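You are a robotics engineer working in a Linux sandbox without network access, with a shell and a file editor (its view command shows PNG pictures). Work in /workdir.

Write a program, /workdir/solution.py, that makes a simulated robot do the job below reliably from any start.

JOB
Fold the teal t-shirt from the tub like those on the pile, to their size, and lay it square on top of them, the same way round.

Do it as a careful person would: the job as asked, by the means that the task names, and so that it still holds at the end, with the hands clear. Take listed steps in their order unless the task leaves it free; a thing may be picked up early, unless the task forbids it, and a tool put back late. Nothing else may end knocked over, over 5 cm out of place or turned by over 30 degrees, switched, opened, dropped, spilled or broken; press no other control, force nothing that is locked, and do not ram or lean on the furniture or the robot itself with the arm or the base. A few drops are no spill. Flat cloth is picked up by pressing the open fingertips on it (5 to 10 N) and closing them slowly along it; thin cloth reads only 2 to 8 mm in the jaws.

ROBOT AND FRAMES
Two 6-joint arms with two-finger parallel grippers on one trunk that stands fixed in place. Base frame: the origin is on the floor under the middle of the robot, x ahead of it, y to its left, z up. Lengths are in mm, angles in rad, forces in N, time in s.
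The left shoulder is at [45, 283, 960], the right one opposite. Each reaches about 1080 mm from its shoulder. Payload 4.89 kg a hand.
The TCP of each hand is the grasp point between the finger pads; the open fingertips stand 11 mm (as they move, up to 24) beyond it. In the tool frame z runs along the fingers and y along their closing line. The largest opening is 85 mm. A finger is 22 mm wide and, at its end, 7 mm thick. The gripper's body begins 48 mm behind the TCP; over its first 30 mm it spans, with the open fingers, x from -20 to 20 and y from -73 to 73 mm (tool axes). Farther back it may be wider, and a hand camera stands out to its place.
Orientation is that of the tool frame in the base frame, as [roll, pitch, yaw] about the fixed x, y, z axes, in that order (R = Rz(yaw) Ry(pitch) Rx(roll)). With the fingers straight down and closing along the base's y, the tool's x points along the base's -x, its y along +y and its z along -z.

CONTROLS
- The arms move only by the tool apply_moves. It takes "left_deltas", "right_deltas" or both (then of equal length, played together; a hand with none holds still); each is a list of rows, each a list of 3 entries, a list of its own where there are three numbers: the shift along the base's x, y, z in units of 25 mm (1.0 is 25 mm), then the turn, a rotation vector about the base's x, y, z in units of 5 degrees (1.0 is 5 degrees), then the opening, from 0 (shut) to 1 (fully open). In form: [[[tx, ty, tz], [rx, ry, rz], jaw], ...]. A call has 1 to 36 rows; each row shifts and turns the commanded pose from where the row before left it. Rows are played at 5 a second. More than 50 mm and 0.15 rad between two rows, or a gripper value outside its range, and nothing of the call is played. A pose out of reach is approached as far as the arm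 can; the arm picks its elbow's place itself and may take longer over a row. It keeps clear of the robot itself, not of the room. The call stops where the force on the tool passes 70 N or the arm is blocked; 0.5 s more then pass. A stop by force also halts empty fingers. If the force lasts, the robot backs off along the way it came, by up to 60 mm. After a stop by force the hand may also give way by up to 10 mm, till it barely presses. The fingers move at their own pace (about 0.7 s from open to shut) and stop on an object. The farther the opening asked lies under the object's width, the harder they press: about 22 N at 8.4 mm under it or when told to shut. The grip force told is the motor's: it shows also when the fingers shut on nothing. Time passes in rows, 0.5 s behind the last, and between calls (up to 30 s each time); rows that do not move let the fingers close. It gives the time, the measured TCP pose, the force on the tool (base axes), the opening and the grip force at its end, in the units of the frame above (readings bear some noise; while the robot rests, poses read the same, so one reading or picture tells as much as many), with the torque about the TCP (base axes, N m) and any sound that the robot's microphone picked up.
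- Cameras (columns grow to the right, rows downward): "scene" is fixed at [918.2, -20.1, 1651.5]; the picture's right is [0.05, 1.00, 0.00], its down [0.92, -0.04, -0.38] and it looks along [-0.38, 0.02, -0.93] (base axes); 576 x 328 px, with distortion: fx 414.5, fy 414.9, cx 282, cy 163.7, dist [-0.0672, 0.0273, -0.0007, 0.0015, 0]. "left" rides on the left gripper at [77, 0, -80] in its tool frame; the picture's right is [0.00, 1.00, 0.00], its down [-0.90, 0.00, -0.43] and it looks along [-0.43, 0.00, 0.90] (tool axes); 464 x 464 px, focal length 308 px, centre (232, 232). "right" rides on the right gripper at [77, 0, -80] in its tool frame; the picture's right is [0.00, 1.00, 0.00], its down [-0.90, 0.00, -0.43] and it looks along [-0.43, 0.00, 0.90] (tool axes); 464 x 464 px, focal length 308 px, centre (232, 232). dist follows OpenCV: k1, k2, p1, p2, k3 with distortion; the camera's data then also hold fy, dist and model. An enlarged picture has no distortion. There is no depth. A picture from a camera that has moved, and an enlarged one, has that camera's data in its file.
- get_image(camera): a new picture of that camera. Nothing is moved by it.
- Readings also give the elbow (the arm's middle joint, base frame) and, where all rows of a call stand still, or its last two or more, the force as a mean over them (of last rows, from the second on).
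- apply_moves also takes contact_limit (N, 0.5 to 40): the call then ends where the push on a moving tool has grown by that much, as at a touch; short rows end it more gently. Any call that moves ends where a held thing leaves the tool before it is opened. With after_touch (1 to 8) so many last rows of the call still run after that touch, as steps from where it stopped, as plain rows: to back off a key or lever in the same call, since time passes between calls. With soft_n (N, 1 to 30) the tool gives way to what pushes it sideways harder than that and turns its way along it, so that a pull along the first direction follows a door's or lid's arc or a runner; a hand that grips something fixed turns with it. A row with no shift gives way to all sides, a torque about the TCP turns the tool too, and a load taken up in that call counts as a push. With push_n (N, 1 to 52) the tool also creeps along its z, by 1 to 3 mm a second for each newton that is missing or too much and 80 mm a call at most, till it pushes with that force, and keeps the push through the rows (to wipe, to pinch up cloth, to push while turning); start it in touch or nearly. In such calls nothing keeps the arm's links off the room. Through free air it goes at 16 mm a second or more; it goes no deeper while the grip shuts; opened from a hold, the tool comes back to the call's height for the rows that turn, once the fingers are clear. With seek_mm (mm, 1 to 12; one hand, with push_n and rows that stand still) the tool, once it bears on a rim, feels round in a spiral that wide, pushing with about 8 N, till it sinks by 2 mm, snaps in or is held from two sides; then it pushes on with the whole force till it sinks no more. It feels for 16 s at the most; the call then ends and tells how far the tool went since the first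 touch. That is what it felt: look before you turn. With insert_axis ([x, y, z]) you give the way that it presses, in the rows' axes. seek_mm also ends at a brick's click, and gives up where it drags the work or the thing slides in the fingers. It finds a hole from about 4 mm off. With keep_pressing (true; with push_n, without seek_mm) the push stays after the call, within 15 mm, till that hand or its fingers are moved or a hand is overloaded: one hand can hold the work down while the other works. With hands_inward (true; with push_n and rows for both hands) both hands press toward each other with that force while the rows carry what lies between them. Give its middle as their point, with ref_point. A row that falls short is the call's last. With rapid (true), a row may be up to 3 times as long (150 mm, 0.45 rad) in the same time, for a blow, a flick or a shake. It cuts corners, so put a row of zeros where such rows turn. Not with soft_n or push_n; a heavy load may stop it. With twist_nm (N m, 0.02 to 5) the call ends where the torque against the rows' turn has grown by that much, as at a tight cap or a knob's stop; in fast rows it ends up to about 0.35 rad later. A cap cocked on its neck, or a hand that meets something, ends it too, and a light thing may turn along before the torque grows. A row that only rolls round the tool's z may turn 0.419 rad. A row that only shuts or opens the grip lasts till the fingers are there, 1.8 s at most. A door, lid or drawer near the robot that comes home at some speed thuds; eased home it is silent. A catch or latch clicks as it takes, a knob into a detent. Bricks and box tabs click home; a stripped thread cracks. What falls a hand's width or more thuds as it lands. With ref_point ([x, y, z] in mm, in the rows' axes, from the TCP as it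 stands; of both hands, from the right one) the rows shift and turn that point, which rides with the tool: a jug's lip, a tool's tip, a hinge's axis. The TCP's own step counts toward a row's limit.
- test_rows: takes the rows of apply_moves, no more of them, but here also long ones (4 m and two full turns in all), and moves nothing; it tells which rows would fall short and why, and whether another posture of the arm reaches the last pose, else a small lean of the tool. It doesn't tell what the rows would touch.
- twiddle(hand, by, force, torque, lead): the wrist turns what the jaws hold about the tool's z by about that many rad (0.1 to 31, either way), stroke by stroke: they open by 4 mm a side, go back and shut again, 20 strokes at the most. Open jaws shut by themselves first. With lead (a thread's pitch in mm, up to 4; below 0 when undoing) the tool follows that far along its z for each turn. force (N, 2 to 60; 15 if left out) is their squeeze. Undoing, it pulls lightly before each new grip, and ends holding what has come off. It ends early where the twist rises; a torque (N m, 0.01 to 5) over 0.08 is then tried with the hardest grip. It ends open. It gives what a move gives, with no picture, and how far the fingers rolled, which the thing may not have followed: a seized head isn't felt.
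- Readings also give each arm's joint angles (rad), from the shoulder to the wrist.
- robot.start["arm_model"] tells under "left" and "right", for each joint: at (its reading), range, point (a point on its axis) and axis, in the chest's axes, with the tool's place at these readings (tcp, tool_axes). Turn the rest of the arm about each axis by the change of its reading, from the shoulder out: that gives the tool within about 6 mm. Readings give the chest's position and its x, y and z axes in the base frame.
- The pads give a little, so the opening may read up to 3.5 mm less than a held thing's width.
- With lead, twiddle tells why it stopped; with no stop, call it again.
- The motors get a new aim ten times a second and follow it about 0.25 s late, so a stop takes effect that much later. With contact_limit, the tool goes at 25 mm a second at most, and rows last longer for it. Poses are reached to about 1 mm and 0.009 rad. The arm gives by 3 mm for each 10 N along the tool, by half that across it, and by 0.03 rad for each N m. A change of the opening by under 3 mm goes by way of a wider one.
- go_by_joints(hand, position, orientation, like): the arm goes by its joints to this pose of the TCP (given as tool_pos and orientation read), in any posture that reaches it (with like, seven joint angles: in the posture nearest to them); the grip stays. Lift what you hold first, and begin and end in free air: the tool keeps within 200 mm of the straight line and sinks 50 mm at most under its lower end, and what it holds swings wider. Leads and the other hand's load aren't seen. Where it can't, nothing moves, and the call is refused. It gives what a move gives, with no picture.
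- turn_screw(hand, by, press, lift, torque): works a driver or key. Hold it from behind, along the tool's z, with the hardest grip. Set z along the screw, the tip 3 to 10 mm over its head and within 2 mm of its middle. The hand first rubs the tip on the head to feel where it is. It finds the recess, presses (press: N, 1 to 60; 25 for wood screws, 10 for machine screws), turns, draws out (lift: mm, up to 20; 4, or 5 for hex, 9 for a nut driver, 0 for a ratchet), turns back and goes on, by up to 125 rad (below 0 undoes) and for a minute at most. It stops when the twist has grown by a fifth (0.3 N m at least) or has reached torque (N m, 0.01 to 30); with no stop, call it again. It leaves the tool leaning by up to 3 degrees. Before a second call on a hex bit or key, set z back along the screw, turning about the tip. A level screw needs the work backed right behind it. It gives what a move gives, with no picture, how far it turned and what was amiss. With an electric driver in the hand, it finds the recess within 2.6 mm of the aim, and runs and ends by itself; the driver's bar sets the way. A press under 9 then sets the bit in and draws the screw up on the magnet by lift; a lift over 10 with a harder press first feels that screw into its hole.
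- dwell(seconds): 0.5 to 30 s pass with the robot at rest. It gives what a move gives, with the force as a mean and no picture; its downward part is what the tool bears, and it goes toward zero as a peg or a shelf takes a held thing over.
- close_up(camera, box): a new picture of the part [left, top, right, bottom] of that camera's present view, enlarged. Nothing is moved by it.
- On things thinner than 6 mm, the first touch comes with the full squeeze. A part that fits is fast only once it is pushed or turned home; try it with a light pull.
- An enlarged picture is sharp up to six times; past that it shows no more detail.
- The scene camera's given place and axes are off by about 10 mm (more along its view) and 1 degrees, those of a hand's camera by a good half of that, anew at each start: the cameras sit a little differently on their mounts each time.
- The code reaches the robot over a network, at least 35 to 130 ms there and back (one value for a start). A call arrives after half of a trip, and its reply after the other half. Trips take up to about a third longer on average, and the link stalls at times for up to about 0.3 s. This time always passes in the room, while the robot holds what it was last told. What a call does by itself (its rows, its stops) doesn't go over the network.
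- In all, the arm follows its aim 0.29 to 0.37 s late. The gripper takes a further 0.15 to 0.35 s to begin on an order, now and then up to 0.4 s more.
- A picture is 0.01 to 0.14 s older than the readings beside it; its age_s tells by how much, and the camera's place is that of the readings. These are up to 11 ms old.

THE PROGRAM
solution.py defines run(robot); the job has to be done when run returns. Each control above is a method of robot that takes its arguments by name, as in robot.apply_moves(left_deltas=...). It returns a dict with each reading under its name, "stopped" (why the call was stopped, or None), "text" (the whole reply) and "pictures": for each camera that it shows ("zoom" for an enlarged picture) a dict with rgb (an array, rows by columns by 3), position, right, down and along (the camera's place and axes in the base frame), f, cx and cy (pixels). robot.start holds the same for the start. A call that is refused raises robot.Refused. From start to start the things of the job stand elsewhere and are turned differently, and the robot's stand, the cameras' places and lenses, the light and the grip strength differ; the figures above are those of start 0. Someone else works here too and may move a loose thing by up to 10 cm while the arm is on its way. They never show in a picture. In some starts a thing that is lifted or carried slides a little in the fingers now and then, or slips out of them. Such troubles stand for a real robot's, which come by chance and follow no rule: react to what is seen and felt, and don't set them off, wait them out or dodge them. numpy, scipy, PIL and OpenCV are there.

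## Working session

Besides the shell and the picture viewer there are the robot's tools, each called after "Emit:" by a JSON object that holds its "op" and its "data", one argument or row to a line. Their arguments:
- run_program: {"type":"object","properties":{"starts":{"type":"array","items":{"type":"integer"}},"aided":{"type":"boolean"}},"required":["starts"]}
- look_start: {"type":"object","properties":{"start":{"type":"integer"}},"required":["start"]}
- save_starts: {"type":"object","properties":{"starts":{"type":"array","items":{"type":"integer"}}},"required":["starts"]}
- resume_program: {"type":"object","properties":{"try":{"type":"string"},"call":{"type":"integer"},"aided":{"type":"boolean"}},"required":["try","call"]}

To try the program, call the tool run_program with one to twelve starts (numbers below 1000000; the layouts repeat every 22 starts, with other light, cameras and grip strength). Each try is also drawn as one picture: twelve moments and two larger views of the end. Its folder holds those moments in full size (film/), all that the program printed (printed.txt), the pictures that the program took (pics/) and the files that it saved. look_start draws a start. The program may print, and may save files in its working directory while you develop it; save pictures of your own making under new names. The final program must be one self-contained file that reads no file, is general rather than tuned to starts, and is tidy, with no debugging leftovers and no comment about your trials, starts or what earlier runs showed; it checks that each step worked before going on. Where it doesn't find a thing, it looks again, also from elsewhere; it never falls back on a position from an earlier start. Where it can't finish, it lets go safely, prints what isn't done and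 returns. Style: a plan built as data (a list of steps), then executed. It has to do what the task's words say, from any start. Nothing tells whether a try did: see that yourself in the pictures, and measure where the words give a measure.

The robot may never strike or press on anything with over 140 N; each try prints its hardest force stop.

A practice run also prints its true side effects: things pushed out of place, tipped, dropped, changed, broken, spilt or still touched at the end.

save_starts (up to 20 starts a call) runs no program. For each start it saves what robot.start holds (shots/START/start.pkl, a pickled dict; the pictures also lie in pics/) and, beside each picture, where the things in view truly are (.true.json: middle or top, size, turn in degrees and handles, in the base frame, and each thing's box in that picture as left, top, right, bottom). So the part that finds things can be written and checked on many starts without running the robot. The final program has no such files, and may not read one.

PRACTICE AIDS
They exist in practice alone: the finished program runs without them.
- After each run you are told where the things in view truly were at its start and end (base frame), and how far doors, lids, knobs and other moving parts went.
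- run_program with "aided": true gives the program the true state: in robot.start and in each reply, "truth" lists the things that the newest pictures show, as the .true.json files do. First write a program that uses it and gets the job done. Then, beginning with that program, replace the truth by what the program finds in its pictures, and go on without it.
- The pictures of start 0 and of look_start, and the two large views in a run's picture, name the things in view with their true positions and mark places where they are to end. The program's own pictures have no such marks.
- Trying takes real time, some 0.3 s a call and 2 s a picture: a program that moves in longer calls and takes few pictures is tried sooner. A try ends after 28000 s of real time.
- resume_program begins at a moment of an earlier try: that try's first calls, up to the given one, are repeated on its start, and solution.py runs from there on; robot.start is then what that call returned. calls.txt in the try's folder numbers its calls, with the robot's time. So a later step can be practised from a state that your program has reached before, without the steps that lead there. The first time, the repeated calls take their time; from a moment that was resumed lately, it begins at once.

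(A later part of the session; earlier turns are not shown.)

```bash
cd /workdir; ls; ls src; wc -l src/*; cat mk.sh; cat src/a_arms.py
```

```text
dry.py
e1.py
e2.py
fake.py
lib.py
lib2.py
log.txt
mk.sh
mont.py
pics
runs
shots
solution.py
src
start0
t_cal.py
t_map.py
t_opt.py
tb.pkl
viz.py
a_arms.py
b_sight.py
c_table.py
d_cloth.py
dev.py
e_job.py
x_survey.py
x_unfold.py
  182 src/a_arms.py
  137 src/b_sight.py
  120 src/c_table.py
   65 src/d_cloth.py
   28 src/dev.py
  162 src/e_job.py
   35 src/x_survey.py
   66 src/x_unfold.py
  795 total
#!/bin/bash
cd /workdir/src; cat "$@" > ../solution.py
"""Unfold a crumpled t-shirt, fold it like those on the pile and lay it on top of them."""
import cv2
import numpy as np
from scipy import ndimage
from scipy.optimize import least_squares
from scipy.spatial.transform import Rotation

LEFT, RIGHT = "left", "right"
ARM_FOOT = {LEFT: np.array([60.0, 420.0, 960.0]), RIGHT: np.array([60.0, -420.0, 960.0])}
UPPER_ARM, FOREARM, WRIST_STEP, ARM_SIDESTEP, TOOL_LENGTH = 425.0, 392.0, 100.0, 134.0, 242.0
SHUT_TIPS = 24.0            # how far the shut fingertips stand beyond the TCP
BRISK, CARRY, GENTLE = 95.0, 48.0, 25.0     # mm a row
STILL = [[0, 0, 0], [0, 0, 0]]
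TUB_HEIGHT = 70.0


class Trouble(Exception):
    """A step did not work."""


def unit(v):
    v = np.asarray(v, float)
    return v / np.linalg.norm(v)


def heading(degrees):
    return np.array([np.cos(np.radians(degrees)), np.sin(np.radians(degrees))])


def bearing(v):
    return float(np.degrees(np.arctan2(v[1], v[0])))


def left_of(v):
    return np.array([-v[1], v[0]])


def nearest_turn(angle, to, period=360.0):
    return to + (angle - to + period / 2) % period - period / 2


# ---------------------------------------------------------------- arms
# A pose is [x, y, z, yaw, lean_x, lean_y]: the fingers point down, are turned by yaw and
# then lean by so many degrees toward x and y. The hand's camera sits behind the yaw's heading.

def pose(xy, z, yaw, lean=(0.0, 0.0)):
    return np.array([xy[0], xy[1], z, yaw, lean[0], lean[1]], float)


def tool_turn(p):
    lean = Rotation.from_rotvec([p[5], -p[4], 0], degrees=True)
    return lean * Rotation.from_euler("z", p[3], degrees=True) * Rotation.from_euler("y", np.pi)


def outward(hand, xy):
    return unit(np.asarray(xy[:2]) - ARM_FOOT[hand][:2])


def stretch(hand, p):
    """The share of its full length to which the arm must stretch for this pose."""
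    fingers = tool_turn(p).apply([0, 0, 1])
    wrist = p[:3] - TOOL_LENGTH * fingers - ARM_FOOT[hand]
    radius = np.hypot(*wrist[:2])
    if radius < 1.2 * ARM_SIDESTEP:
        return 0.0
    sidestep = np.degrees(np.arcsin(ARM_SIDESTEP / radius)) * (1 if hand == LEFT else -1)
    plane = heading(bearing(wrist) + sidestep)
    pitch = np.arctan2(fingers[:2] @ plane, -fingers[2])
    out = wrist[:2] @ plane - WRIST_STEP * np.cos(pitch)
    up = wrist[2] - WRIST_STEP * np.sin(pitch)
    return np.hypot(max(out, 0), up) / (UPPER_ARM + FOREARM)


def in_reach(hand, p):
    return 0.2 < stretch(hand, p) < 0.975


def leant_into_reach(hand, p):
    """The pose with as much lean added as the arm needs to get there."""
    way = outward(hand, p) * (1 if stretch(hand, p) > 0.5 else -1)
    p = p.copy()
    while not in_reach(hand, p) and np.hypot(*p[4:]) < 75:
        p[4:] += way
    return p


def wrist_yaw(hand, xy, yaw, period=360.0):
    """Of the equal yaws, the one nearest the middle of the wrist's range."""
    return nearest_turn(yaw, bearing(outward(hand, xy)) + (12 if hand == LEFT else -12), period)


def eased(n):
    """Speeds for n rows that start softly and end more softly still."""
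    return np.minimum(np.arange(1, n + 1) / 2, np.arange(n, 0, -1) ** 1.5 / 5).clip(0, 1)


def raised(p, by):
    return p + np.array([0, 0, by, 0, 0, 0])


def tips_at(xy, z, yaw, lean=(0.0, 0.0)):
    """The pose that puts the shut fingertips at a point."""
    p = pose(xy, z, yaw, lean)
    p[:3] -= SHUT_TIPS * tool_turn(p).apply([0, 0, 1])
    return p


def pinch_pose(hand, xy, z, closing, slant=0.0):
    """A pose with both fingertips on the surface, closing as near to the given bearing as the
    arm can. It leans only about the closing line, by slant toward the arm's reach or more."""
    for turn in (0, 15, -15, 30, -30, 45, -45, 60, -60, 75, -75, 90):
        yaw = wrist_yaw(hand, xy, closing + 90 + turn, 180)
        away = heading(yaw) * np.sign(heading(yaw) @ outward(hand, xy))
        for lean in sorted(range(-24, 33, 4), key=lambda v: abs(v - slant)):
            p = tips_at(xy, z, yaw, away * lean)
            if in_reach(hand, p) and in_reach(hand, raised(p, 70)):
                return p
    raise Trouble(f"the {hand} hand cannot reach the cloth")


class Arms:
    """Moves the hands along paths of poses and keeps the newest readings."""

    def __init__(self, robot):
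        self.robot = robot
        self.now = robot.start
        self.jaw = {h: min(1.0, self.now[h + "_width"] / 85.0) for h in (LEFT, RIGHT)}

    def at(self, hand):
        xyz = np.array(self.now[hand + "_tool_pos"], float)
        turn = Rotation.from_euler("xyz", self.now[hand + "_orientation"])
        fingers = turn.apply([0, 0, 1])
        lean = fingers[:2] / max(1e-9, np.hypot(*fingers[:2])) * np.degrees(np.arccos(min(1, -fingers[2])))
        rest = (tool_turn(pose(xyz, 0, 0, lean)).inv() * turn).as_rotvec(degrees=True)
        return pose(xyz, xyz[2], wrist_yaw(hand, xyz, -rest[2]), lean)

    def width(self, hand):
        return self.now[hand + "_width"]

    def play(self, rows, **options):
        for first in range(0, len(next(iter(rows.values()))), 36):
            part = {h: r[first:first + 36] for h, r in rows.items()}
            self.now = self.robot.apply_moves(**{h + "_deltas": r for h, r in part.items()}, **options)
            self.jaw.update({h: r[-1][2] for h, r in part.items()})
            if self.now["stopped"]:
                break
        return self.now["stopped"]

    def move(self, paths, pace=CARRY, jaw=None, release=None, rest=0, **options):
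        """Takes each hand through its poses, all in step, easing in and out. jaw sets openings on
        the way. release opens hands that far before they start, and keeps it for the first leg."""
        release = release or {}
        jaw = {**self.jaw, **release, **(jaw or {})}
        count = max(len(p) for p in paths.values())
        ways = {h: np.array([self.at(h)] + [leant_into_reach(h, q) for q in p + p[-1:] * (count - len(p))])
                for h, p in paths.items()}
        per_row = np.array([pace] * 3 + [7.5 * max(1.0, pace / CARRY)] * 3)
        cost = np.full(count, 1e-3)
        for way in ways.values():
            legs = np.diff(way, axis=0) / per_row
            cost = np.maximum(cost, np.linalg.norm(legs.reshape(count, 2, 3), axis=2).max(axis=1))
        marks = np.r_[0, np.cumsum(cost)]
        n = int(marks[-1]) + 2
        while eased(n).sum() < marks[-1]:
            n += 1
        times = np.r_[0, np.cumsum(eased(n))] / eased(n).sum() * marks[-1]
        rows = {}
        for hand, way in ways.items():
            steps = np.stack([np.interp(times, marks, column) for column in way.T], axis=1)
            turns = [tool_turn(p) for p in steps]
            early = float(release.get(hand, jaw[hand]))
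            rows[hand] = [STILL + [early]] * bool(release) + [
                [((steps[i + 1, :3] - steps[i, :3]) / 25).tolist(),
                 ((turns[i + 1] * turns[i].inv()).as_rotvec(degrees=True) / 5).tolist(),
                 early if times[i] < marks[1] and count > 1 else float(jaw[hand])]
                for i in range(n)] + [STILL + [float(jaw[hand])]] * rest
        if pace > CARRY:
            options["rapid"] = True
        return self.play(rows, **options)

    def set_jaws(self, jaw):
        return self.play({h: [STILL + [float(j)]] * 2 for h, j in jaw.items()})
```

```bash
cd /workdir; cat src/b_sight.py src/c_table.py
```

```text
# ---------------------------------------------------------------- pictures

CAMERA_IN_TOOL = np.array([77.0, 0.0, -80.0])
CLEAR_RAY = np.array([-0.2, 0.0, 0.98])     # the middle of what the fingers leave free, in tool axes


def look_pose(hand, xy, z, height, yaw):
    """A pose from which the hand's camera, so high over z, has xy in the clear part of its view."""
    for lean in range(-8, 50, 2):
        p = pose(xy, z, wrist_yaw(hand, xy, yaw), heading(yaw) * min(lean, 0) + outward(hand, xy) * max(lean, 0))
        turn = tool_turn(p)
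        ray = turn.apply(CLEAR_RAY)
        p[:3] += ray * height / ray[2] - turn.apply(CAMERA_IN_TOOL)
        if in_reach(hand, p):
            break
    return p


class View:
    """A hand camera's picture. mount is the camera's small turn (degrees) and shift on its bracket."""

    def __init__(self, picture, mount):
        self.rgb = np.ascontiguousarray(picture["rgb"])
        self.f, self.middle = picture["f"], np.array([picture["cx"], picture["cy"]]) - 0.5
        self.told_axes = np.stack([picture["right"], picture["down"], picture["along"]], axis=1)
        self.told_place = np.array(picture["position"], float)
        self.mount = mount
        rows, columns = np.indices(self.rgb.shape[:2]) / len(self.rgb)
        self.clear = ((rows < 0.58) | (abs(columns - 0.5) < 0.22)) & (rows < 0.95)
        self.features = None

    def placed(self, mount):
        return (self.told_place + self.told_axes @ mount[3:],
                self.told_axes @ Rotation.from_rotvec(mount[:3], degrees=True).as_matrix())

    def pixels(self, points):
        place, axes = self.placed(self.mount)
        local = (points - place) @ axes
        return (self.f * local[..., :2] / np.maximum(local[..., 2:], 1e-3) + self.middle).clip(-1e4, 1e4)

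    def find_features(self):
        if self.features is None:
            sift = cv2.SIFT_create(1500, contrastThreshold=0.008)
            spots, looks = sift.detectAndCompute(cv2.cvtColor(self.rgb, cv2.COLOR_RGB2GRAY), self.clear.astype(np.uint8))
            pixels = np.array([s.pt for s in spots]).reshape(-1, 2) - 0.25
            self.features = np.c_[(pixels - self.middle) / self.f, np.ones(len(pixels))], looks
        return self.features


def calibrate(views, mount):
    """Fits one camera's mount so that the views' rays meet, and gives the points where they do."""
    pairs = []
    for i, one in enumerate(views):
        for j, other in enumerate(views[:i]):
            (rays_a, looks_a), (rays_b, looks_b) = one.find_features(), other.find_features()
            if len(rays_a) > 1 and len(rays_b) > 1 and (one.mount is mount or other.mount is mount):
                pairs += [(i, j, *rays_a[best.queryIdx], *rays_b[best.trainIdx])
                          for best, second in cv2.BFMatcher().knnMatch(looks_a, looks_b, k=2)
                          if best.distance < 0.8 * second.distance]
    if len(pairs) < 60:
        raise Trouble("the pictures show too little in common")

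    def meet(trial, pairs):
        places, axes = map(np.array, zip(*[v.placed(trial if v.mount is mount else v.mount) for v in views]))
        i, j = pairs[:, :2].astype(int).T
        a, b = np.einsum("nij,nj->ni", axes[i], pairs[:, 2:5]), np.einsum("nij,nj->ni", axes[j], pairs[:, 5:])
        normal, base = np.cross(a, b), places[j] - places[i]
        size = (normal ** 2).sum(axis=1) + 1e-12
        along = (np.cross(base, b) * normal).sum(axis=1) / size
        return (base * normal).sum(axis=1) / np.sqrt(size), places[i] + a * along[:, None]

    pairs = np.array(pairs)
    miss, points = meet(np.zeros(6), pairs)
    pairs = pairs[(abs(miss) < 25) & (points[:, 2] > 400) & (points[:, 2] < 1000)]
    likely = np.array([0.6, 0.6, 0.6, 5, 5, 5])
    mount[:] = least_squares(lambda m: np.r_[meet(m, pairs)[0], m / likely], np.zeros(6), loss="cauchy", f_scale=1.5).x
    miss, points = meet(mount, pairs)
    return points[abs(miss) < 1.5]


def tint(rgb):
    """Red and blue against green, as logarithms: the same in light and shade."""
    level = np.log(np.asarray(rgb, np.float32) + 3)
    return level[..., [0, 2]] - level[..., [1]]


class Chart:
    """A level plane seen from straight above, in cells of so many mm."""

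    def __init__(self, low, high, z, cell):
        self.low, self.cell, self.z = np.array(low, float), cell, z
        self.xy = self.low + cell * np.stack(np.indices(np.ceil((np.array(high) - self.low) / cell).astype(int)), axis=-1)

    def draw(self, view):
        """The view's colours on the plane, and which cells it sees."""
        pixels = view.pixels(np.dstack([self.xy, np.full(self.xy.shape[:2], self.z)])).astype(np.float32)
        rgb = cv2.remap(cv2.GaussianBlur(view.rgb, (0, 0), 0.6), pixels, None, cv2.INTER_LINEAR)
        return rgb, cv2.remap(view.clear.astype(np.uint8), pixels, None, cv2.INTER_NEAREST) > 0

    def outline(self, mask):
        rings = cv2.findContours(mask.astype(np.uint8), cv2.RETR_EXTERNAL, cv2.CHAIN_APPROX_NONE)[0]
        return self.low + self.cell * max(rings, key=len)[:, 0, ::-1]

    def area(self, mask):
        return mask.sum() * self.cell ** 2

    def value(self, grid, points):
        cells = (np.asarray(points, float) - self.low) / self.cell
        return ndimage.map_coordinates(grid.astype(np.float32), np.moveaxis(np.atleast_2d(cells), -1, 0), order=1)


def disc(radius):
    return cv2.getStructuringElement(cv2.MORPH_ELLIPSE, (2 * radius + 1, 2 * radius + 1))


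def opened(mask, radius):
    return cv2.morphologyEx(mask.astype(np.uint8), cv2.MORPH_OPEN, disc(radius)) > 0


def closed(mask, radius):
    return cv2.morphologyEx(mask.astype(np.uint8), cv2.MORPH_CLOSE, disc(radius)) > 0


def largest(mask):
    labels, count = ndimage.label(mask)
    if not count:
        return mask
    return ndimage.binary_fill_holes(labels == 1 + np.argmax(np.bincount(labels.ravel())[1:]))


def hull_of(mask):
    hull = np.zeros(mask.shape, np.uint8)
    if mask.any():
        cv2.fillConvexPoly(hull, cv2.convexHull(np.argwhere(mask)[:, ::-1].astype(np.int32)), 1)
    return hull > 0


def is_teal(rgb):
    red, blue = np.moveaxis(tint(rgb), -1, 0)
    return (red < -0.3) & (blue > -0.35) & (blue < 0.2)


def is_red(rgb):
    red, blue = np.moveaxis(tint(rgb), -1, 0)
    return (red > 0.6) & (blue > -0.45)


def warmth(rgb):
    return -np.diff(tint(rgb), axis=-1)[..., 0]


class Box:
    """A rectangle on the table: its middle, the unit vector along it, its length and its width."""

    def __init__(self, middle, way, length, width):
        self.middle, self.way, self.length, self.width = np.array(middle, float), unit(way), length, width

    def point(self, along, across=0.0):
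        return self.middle + along * self.way + across * left_of(self.way)

    def local(self, points):
        return (np.asarray(points) - self.middle) @ np.stack([self.way, left_of(self.way)], axis=1)


def box_round(outline, way):
    """The rectangle that fits an outline's four sides, with its length about along way."""
    turn = nearest_turn(cv2.minAreaRect(outline.astype(np.float32))[2], bearing(way), 90)
    box = Box(outline.mean(axis=0), heading(turn), 0, 0)
    for _ in range(3):
        local = box.local(outline)
        low, high = np.percentile(local, [3, 97], axis=0)
        local -= (low + high) / 2
        half, places, slopes = (high - low) / 2, np.zeros((2, 2)), []
        for axis in (0, 1):
            for k, sign in enumerate((-1, 1)):
                side = local[(sign * local[:, axis] > half[axis] / 2) & (abs(local[:, 1 - axis]) < 0.8 * half[1 - axis])]
                if len(side) < 5:
                    raise Trouble("an outline has no four sides")
                places[axis, k] = np.median(side[:, axis])
                slopes.append(np.polyfit(side[:, 1 - axis], side[:, axis], 1)[0] * (1 if axis else -1))
        turn += np.degrees(np.arctan(np.median(slopes)))
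        box = Box(box.point(*((low + high) / 2 + places.mean(axis=1))), heading(turn), *(places[:, 1] - places[:, 0]))
    return box


class Table:
    """The table as the first views show it: its height and edges, and about where things are on it."""

    def __init__(self, views, points):
        heights = np.arange(400.0, 1000.0)
        self.z = heights[np.exp(-((points[:, 2:] - heights) / 4) ** 2).sum(axis=0).argmax()]
        self.chart = chart = Chart((100, -600), (1300, 1600), self.z, 5)
        drawn = [chart.draw(v) for v in views]
        seen = np.sum([sees for _, sees in drawn], axis=0)
        colours = np.concatenate([rgb[sees] for rgb, sees in drawn])
        warm = warmth(colours[~is_red(colours)])
        self.wood = np.median(warm[warm > (np.percentile(warm, 10) + np.percentile(warm, 90)) / 2])

        def share(test):
            return np.sum([test(rgb) & sees for rgb, sees in drawn], axis=0) / np.maximum(seen, 1)

        self.bare = share(self.is_wood) > 0.49
        top = largest(opened(self.bare | (share(is_red) > 0.5), 4))
        if chart.area(top) < 3e5:
            raise Trouble("the table was not found")
        x, y = np.where(top[..., None], chart.xy, np.nan).transpose(2, 0, 1)
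        columns, rows = top.sum(axis=0) > 40, top.sum(axis=1) > 40
        self.low = np.array([np.median(np.nanmin(x[:, columns], axis=0)), np.percentile(np.nanmin(y[rows], axis=1), 30)])
        self.high = np.array([np.percentile(np.nanmax(x[:, columns], axis=0), 70), np.median(np.nanmax(y[rows], axis=1))])
        on = self.holds(chart.xy, 5)
        teal, red = on & (share(is_teal) > 0.5), on & (share(is_red) > 0.5)
        pale = on & (share(self.is_pale) > 0.5)
        blobs = {"shirt": largest(opened(teal, 1)), "pile": largest(opened(red, 1)), "tub": largest(opened(pale, 9))}
        self.places = {name: chart.xy[blob].mean(axis=0) for name, blob in blobs.items() if chart.area(blob) > 8000}
        movable = cv2.dilate((blobs["shirt"] | blobs["tub"]).astype(np.uint8), disc(14)) > 0
        self.taken = opened(on & (seen > 0) & ~self.bare & ~movable, 2)

    def is_wood(self, rgb):
        return (warmth(rgb) > self.wood - 0.26) & ~is_red(rgb)

    def is_pale(self, rgb):
        return (warmth(rgb) <= self.wood - 0.26) & (warmth(rgb) > self.wood - 0.72) & ~is_teal(rgb)

    def holds(self, xy, margin=0.0):
        return ((xy > self.low + margin) & (xy < self.high - margin)).all(axis=-1)


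def find_tub(table, view, near):
    """The tub's rim, from a view above it."""
    chart = Chart(near - 320, near + 320, table.z + TUB_HEIGHT, 2)
    rgb, sees = chart.draw(view)
    eye = view.placed(view.mount)[0]
    behind = eye[:2] + (chart.xy - eye[:2]) * (eye[2] - table.z) / (eye[2] - chart.z)
    rim = largest(opened(table.is_pale(rgb) & sees & table.holds(behind, 10), 10))
    if chart.area(rim) < 20000:
        raise Trouble("the tub was not found")
    return box_round(chart.outline(rim), (1, 0))


def find_pile(table, views, points, near):
    """The pile's top: a box that runs toward the collar, and its height."""
    above = points[(np.linalg.norm(points[:, :2] - near, axis=1) < 90) & (points[:, 2] > table.z + 5), 2]
    if len(above) < 8:
        raise Trouble("the pile's height was not found")
    chart = Chart(near - 260, near + 260, np.median(above), 1.5)
    drawn = [chart.draw(v) for v in views]
    red = np.all([closed(is_red(rgb), 3) | ~sees for rgb, sees in drawn], axis=0) & np.any([s for _, s in drawn], axis=0)
    top = hull_of(largest(closed(opened(red, 1), 16)))
    if chart.area(top) < 20000:
        raise Trouble("the pile was not found")
    rgb, sees = drawn[-1]
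    printed = chart.xy[sees & ndimage.binary_erosion(top, iterations=6) & (tint(rgb)[..., 0] < 0.4)]
    if len(printed) < 50:
        raise Trouble("the print on the pile was not found")
    return box_round(chart.outline(top), chart.xy[top].mean(axis=0) - printed.mean(axis=0)), chart.z
```

```bash
cd /workdir; cat src/d_cloth.py src/e_job.py
```

```text
BODY_WIDTH, BODY_LENGTH = 320.0, 440.0      # a rough guide to tell the hem's end from the others


class Cloth:
    """The teal shirt as one view shows it."""

    def __init__(self, view, near, z):
        self.chart = chart = Chart(near - 480, near + 480, z, 2)
        self.rgb, sees = chart.draw(view)
        teal = opened(is_teal(self.rgb) & sees, 1)
        self.mask = largest(closed(teal, 4))
        self.area = chart.area(self.mask)
        self.found = self.area > 6000
        if self.found:
            self.whole = not (cv2.dilate(self.mask.astype(np.uint8), disc(3)).astype(bool) & ~sees).any()
            self.outline = chart.outline(self.mask)
            self.points = chart.xy[::2, ::2][self.mask[::2, ::2]]
            self.middle = self.points.mean(axis=0)
            self.printed = chart.xy[opened(self.mask & (tint(self.rgb)[..., 0] > -0.2), 1)]
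            self.shows_print = len(self.printed) * chart.cell ** 2 > 500

    def tip(self, end, depth=30.0):
        """Where to pinch the tip of the cloth at a point of its outline, and the closing's bearing."""
        distance = np.linalg.norm(self.points - end, axis=1)
        inward = unit(self.points[distance < 2 * depth].mean(axis=0) - end)
        return self.points[distance < depth].mean(axis=0), bearing(inward) + 90

    def end_toward(self, way):
        return self.outline[np.argmax(self.outline @ way)]


class Body:
    """The shirt's body, found by its square lower end. frame starts at the hem and runs to the collar."""

    def __init__(self, cloth):
        best = (-np.inf,)
        for turn in range(0, 360, 3):
            along, across = Box(cloth.middle, heading(turn), 0, 0).local(cloth.points).T
            hem = np.percentile(along, 0.7) - 2
            lower = along < hem + 190
            right, left = np.percentile(across[lower], [0.7, 99.3]) + [-2, 2]
            fill = lower.sum() * 16 / (190 * (left - right))
            best = max(best, (fill - max(0, abs((left - right) / BODY_WIDTH - 1) - 0.04), turn, hem, (left + right) / 2))
        self.score, turn, hem, middle = best
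        frame = Box(Box(cloth.middle, heading(turn), 0, 0).point(hem, middle), heading(turn), 0, 0)
        for _ in range(2):
            along, across = frame.local(cloth.outline).T
            sides = [(along > 35) & (along < 200) & (sign * across > 0) for sign in (-1, 1)]
            if min(side.sum() for side in sides) < 10:
                break
            (slope_r, right), (slope_l, left) = [np.polyfit(along[side], across[side], 1) for side in sides]
            bottom = along[(along < 80) & (abs(across) < 0.4 * (left - right))]
            frame = Box(frame.point(np.median(bottom) if len(bottom) else 0, (left + right) / 2),
                        heading(bearing(frame.way) + np.degrees(slope_r + slope_l) / 2), 0,
                        left - right + 110 * (slope_l - slope_r))
        along, across = frame.local(cloth.outline).T
        self.corners = {sign: cloth.outline[np.argmax(np.where(along < 130, sign * across - along, -np.inf))]
                        for sign in (-1, 1)}
        along, across = frame.local(cloth.points).T
        frame.length = np.percentile(along, 99.5) + 4
        self.frame = frame
        self.sleeves = {sign: cloth.points[(sign * across > frame.width / 2 + 14) & (along > 0.4 * frame.length)]
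                        for sign in (-1, 1)}


# ---------------------------------------------------------------- the job

SURVEY = [((620, 0), -90), ((620, 650), -90), ((560, 400), 0), ((620, 300), 90), ((620, 1000), 90)]
SURVEY_LEVEL, SURVEY_HEIGHT = 750.0, 650.0
WORK_BEARING = -33.0        # the shirt is laid along this line, which both arms can follow


class Job:
    def __init__(self, robot):
        self.robot, self.arms = robot, Arms(robot)
        self.mounts = {LEFT: np.zeros(6), RIGHT: np.zeros(6)}
        self.holding = set()

    # ------------------------------------------------------------ looking

    def picture(self, hand):
        return View(self.robot.get_image(camera=hand)["pictures"][hand], self.mounts[hand])

    def look(self, xy, z, height, yaw, hand=LEFT, release=(), opening=0.45):
        """Takes a picture from above a point; hands in release let go first and draw back."""
        paths = {h: [raised(self.arms.at(h), 90)] if self.arms.at(h)[2] < z + 150 else [] for h in {hand, *release}}
        paths[hand].append(look_pose(hand, xy, z, height, yaw))
        if hand == LEFT and RIGHT in release:
            paths[RIGHT].append(self.standby)
        self.holding -= set(release)
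        self.arms.move(paths, BRISK, jaw={hand: 1.0}, release={h: opening for h in release})
        return self.picture(hand)

    def see_shirt(self, near=None, z=None, height=620.0, yaw=WORK_BEARING, **options):
        near = self.work.middle if near is None else near
        z = self.table.z if z is None else z
        cloth = Cloth(self.look(near, z, height, yaw, **options), near, z + 4)
        if not cloth.found:
            raise Trouble("the shirt is not in view")
        return cloth

    def survey(self):
        arms, views = self.arms, []
        aside = pose((430, min(arms.at(RIGHT)[1], -330)), 1120, 0)
        arms.move({RIGHT: [aside], LEFT: [pose(arms.at(LEFT), 1200, 0)]}, BRISK, jaw={LEFT: 1, RIGHT: 1})
        views = [self.look(xy, SURVEY_LEVEL, SURVEY_HEIGHT, yaw) for xy, yaw in SURVEY]
        self.table = table = Table(views, calibrate(views, self.mounts[LEFT]))
        self.work = Box((max(table.low[0] + 310, 550), table.low[1] + 355), heading(WORK_BEARING), 0, 0)
        self.standby = pose(self.work.point(0, -480), table.z + 340, 30)
        near = table.places["pile"]
        close = [self.look(near, table.z + 40, 400, bearing(outward(LEFT, near)) + turn) for turn in (75, -75)]
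        points = calibrate(views + close, self.mounts[LEFT])
        self.table = table = Table(views, points)
        self.pile, self.pile_z = find_pile(table, close, points, near)
        between = (table.places["shirt"] + table.places["tub"]) / 2
        others = [self.look(between, table.z, 450, yaw, RIGHT) for yaw in (100, -10)]
        calibrate(views + others, self.mounts[RIGHT])
        arms.move({RIGHT: [self.standby]}, BRISK)

    # ------------------------------------------------------------ the tub

    def see_tub(self, near):
        view = self.look(near, self.table.z + TUB_HEIGHT, 420, bearing(outward(LEFT, near)))
        return find_tub(self.table, view, near), Cloth(view, near, self.table.z + 20)

    def slide_tub(self, tub, cloth, stations):
        """Takes the tub by a wall and slides it through the stations, each a middle and a bearing."""
        boxes = [tub] + [Box(middle, heading(turn), 0, 0) for middle, turn in stations]
        z, options = self.table.z + TUB_HEIGHT - 20, []
        end, side = tub.length / 2 - 3, tub.width / 2 - 3
        for along, across, quarter in [(-end, 0, 90)] + [(a, s * side, 0) for s in (-1, 1) for a in (0, -50, 50)]:
            if cloth.found and np.linalg.norm(cloth.points - tub.point(along, across), axis=1).min() < 55:
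                continue
            yaw = wrist_yaw(LEFT, tub.middle, bearing(tub.way) + quarter, 180) - bearing(tub.way)
            path = [pose(b.point(along, across), z, yaw + bearing(b.way)) for b in boxes]
            spare = min(min(0.98 - stretch(LEFT, p), stretch(LEFT, p) - 0.24) for p in path)
            options.append((min(spare, 0.04) - abs(along * across) * 1e-6, path))
        path = max(options, key=lambda o: o[0])[1]
        self.arms.move({LEFT: [raised(path[0], 120), raised(path[0], 55)]}, BRISK, jaw={LEFT: 0.55})
        self.arms.move({LEFT: path[:1]}, GENTLE, contact_limit=8)
        self.arms.set_jaws({LEFT: 0})
        self.arms.move({LEFT: path[1:]}, 40)
        self.arms.move({LEFT: [raised(self.arms.at(LEFT), 100)]}, release={LEFT: 0.4})

    def park_tub(self):
        table = self.table
        self.tub_home, cloth = self.see_tub(table.places["tub"])
        tub = self.tub_home
        x = table.high[0] - tub.length / 2 - 25
        beside = table.chart.xy[table.taken & (table.chart.xy[..., 0] > x - tub.length / 2 - 20)][:, 1]
        y = min(table.low[1] + 750, *beside[beside > table.low[1] + 450]) - tub.width / 2 - 30
        self.tub_bend, self.tub_park = np.array([tub.middle[0], y - 60]), np.array([x, y])
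        self.slide_tub(tub, cloth, [(self.tub_bend, 0), (self.tub_park, 0)])

    def return_tub(self):
        tub, cloth = self.see_tub(self.tub_park)
        self.slide_tub(tub, cloth, [(self.tub_bend, 0), (self.tub_home.middle, bearing(self.tub_home.way))])

    # ------------------------------------------------------------ handling cloth

    def pinch(self, spots, z=None, opening=0.5, slant=0.0, force=7):
        """Presses the open fingertips on the cloth and closes them; spots: hand -> (xy, closing)."""
        z = self.table.z if z is None else z
        poses = {h: pinch_pose(h, xy, z, closing, slant) for h, (xy, closing) in spots.items()}
        self.arms.move({h: [raised(p, 130), raised(p, 50)] for h, p in poses.items()}, BRISK, jaw={h: opening for h in poses})
        self.arms.move({h: [raised(p, 8)] for h, p in poses.items()})
        jaws = [opening] * 2 + list(np.linspace(opening, 0, 5)[1:]) + [0]
        self.arms.play({h: [STILL + [float(j)] for j in jaws] for h in poses}, push_n=force)
        self.holding |= set(poses)
        self.check_hold()

    def check_hold(self):
        for hand in self.holding:
            if self.arms.width(hand) < 0.9:
                raise Trouble(f"the {hand} hand has no cloth")

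    def carry(self, paths, pace=CARRY, **options):
        stopped = self.arms.move(paths, pace, **options)
        self.check_hold()
        return stopped

    def trail(self):
        """Lets the shirt hang from the left hand and draws it out along the table; gives the line."""
        z = self.table.z
        start, end = self.table.low + (160, 140), self.table.low + (400, 680)
        start[0] = max(start[0], 380)
        yaw = wrist_yaw(LEFT, end, bearing(end - start), 180)
        self.carry({LEFT: [raised(self.arms.at(LEFT), 200), tips_at(start, z + 530, yaw),
                           tips_at(start + 0.95 * (end - start), z + 50, yaw), tips_at(end, z + 14, yaw)]})
        return start, end

    def lay(self, way, span, depth):
        """Lifts the shirt with both hands, pulls the held edge straight and lays it along the work line."""
        arms, work, z = self.arms, self.work, self.table.z
        sides = {LEFT: 1, RIGHT: -1}
        yaws = {h: nearest_turn(WORK_BEARING - 90 * s, arms.at(h)[3], 180) for h, s in sides.items()}
        yaws = {h: yaws[h] if abs(yaws[h] - wrist_yaw(h, work.middle, 0, 1e-6)) < 140 else WORK_BEARING + 90 for h in sides}

        def hold(along, height, half):
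            return {h: tips_at(work.point(along, s * half), z + height, yaws[h], -s * 12 * left_of(work.way))
                    for h, s in sides.items()}

        start = hold(-265 * way, depth + 25, span / 2)
        self.carry({h: [raised(arms.at(h), 150), start[h]] for h in sides})
        apart = {h: arms.at(h) for h in sides}
        for h, s in sides.items():
            apart[h][:2] += s * left_of(work.way) * (520 - span) / 2
        self.carry({h: [apart[h]] for h in sides}, 12, contact_limit=3)
        tips = {h: arms.at(h)[:3] + SHUT_TIPS * tool_turn(arms.at(h)).apply([0, 0, 1]) for h in sides}
        span = np.linalg.norm(tips[LEFT] - tips[RIGHT]) - 14
        stations = [hold(-235 * way, depth + 5, span / 2), hold(205 * way, 55, span / 2), hold(235 * way, 12, span / 2)]
        self.carry({h: [station[h] for station in stations] for h in sides})
        return span

    def turn_over(self, spots, ends, drop=10.0, lean=30.0, arc=0.75, **options):
        """Pinches the cloth and takes it over a fold to the ends, where the hands still hold it."""
        self.pinch(spots, **options)
        paths = {}
        for hand, (xy, _) in spots.items():
            p, end = self.arms.at(hand), np.asarray(ends[hand])
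            radius, back = np.linalg.norm(end - xy) / 2, unit(xy - end)
            paths[hand] = [tips_at((xy + end) / 2 + back * radius * np.cos(a),
                                   self.table.z + drop * a / np.pi + arc * radius * np.sin(a),
                                   p[3], p[4:] + back * lean * a / np.pi) for a in np.linspace(0, np.pi, 7)[1:]]
        self.carry(paths, 36)
```

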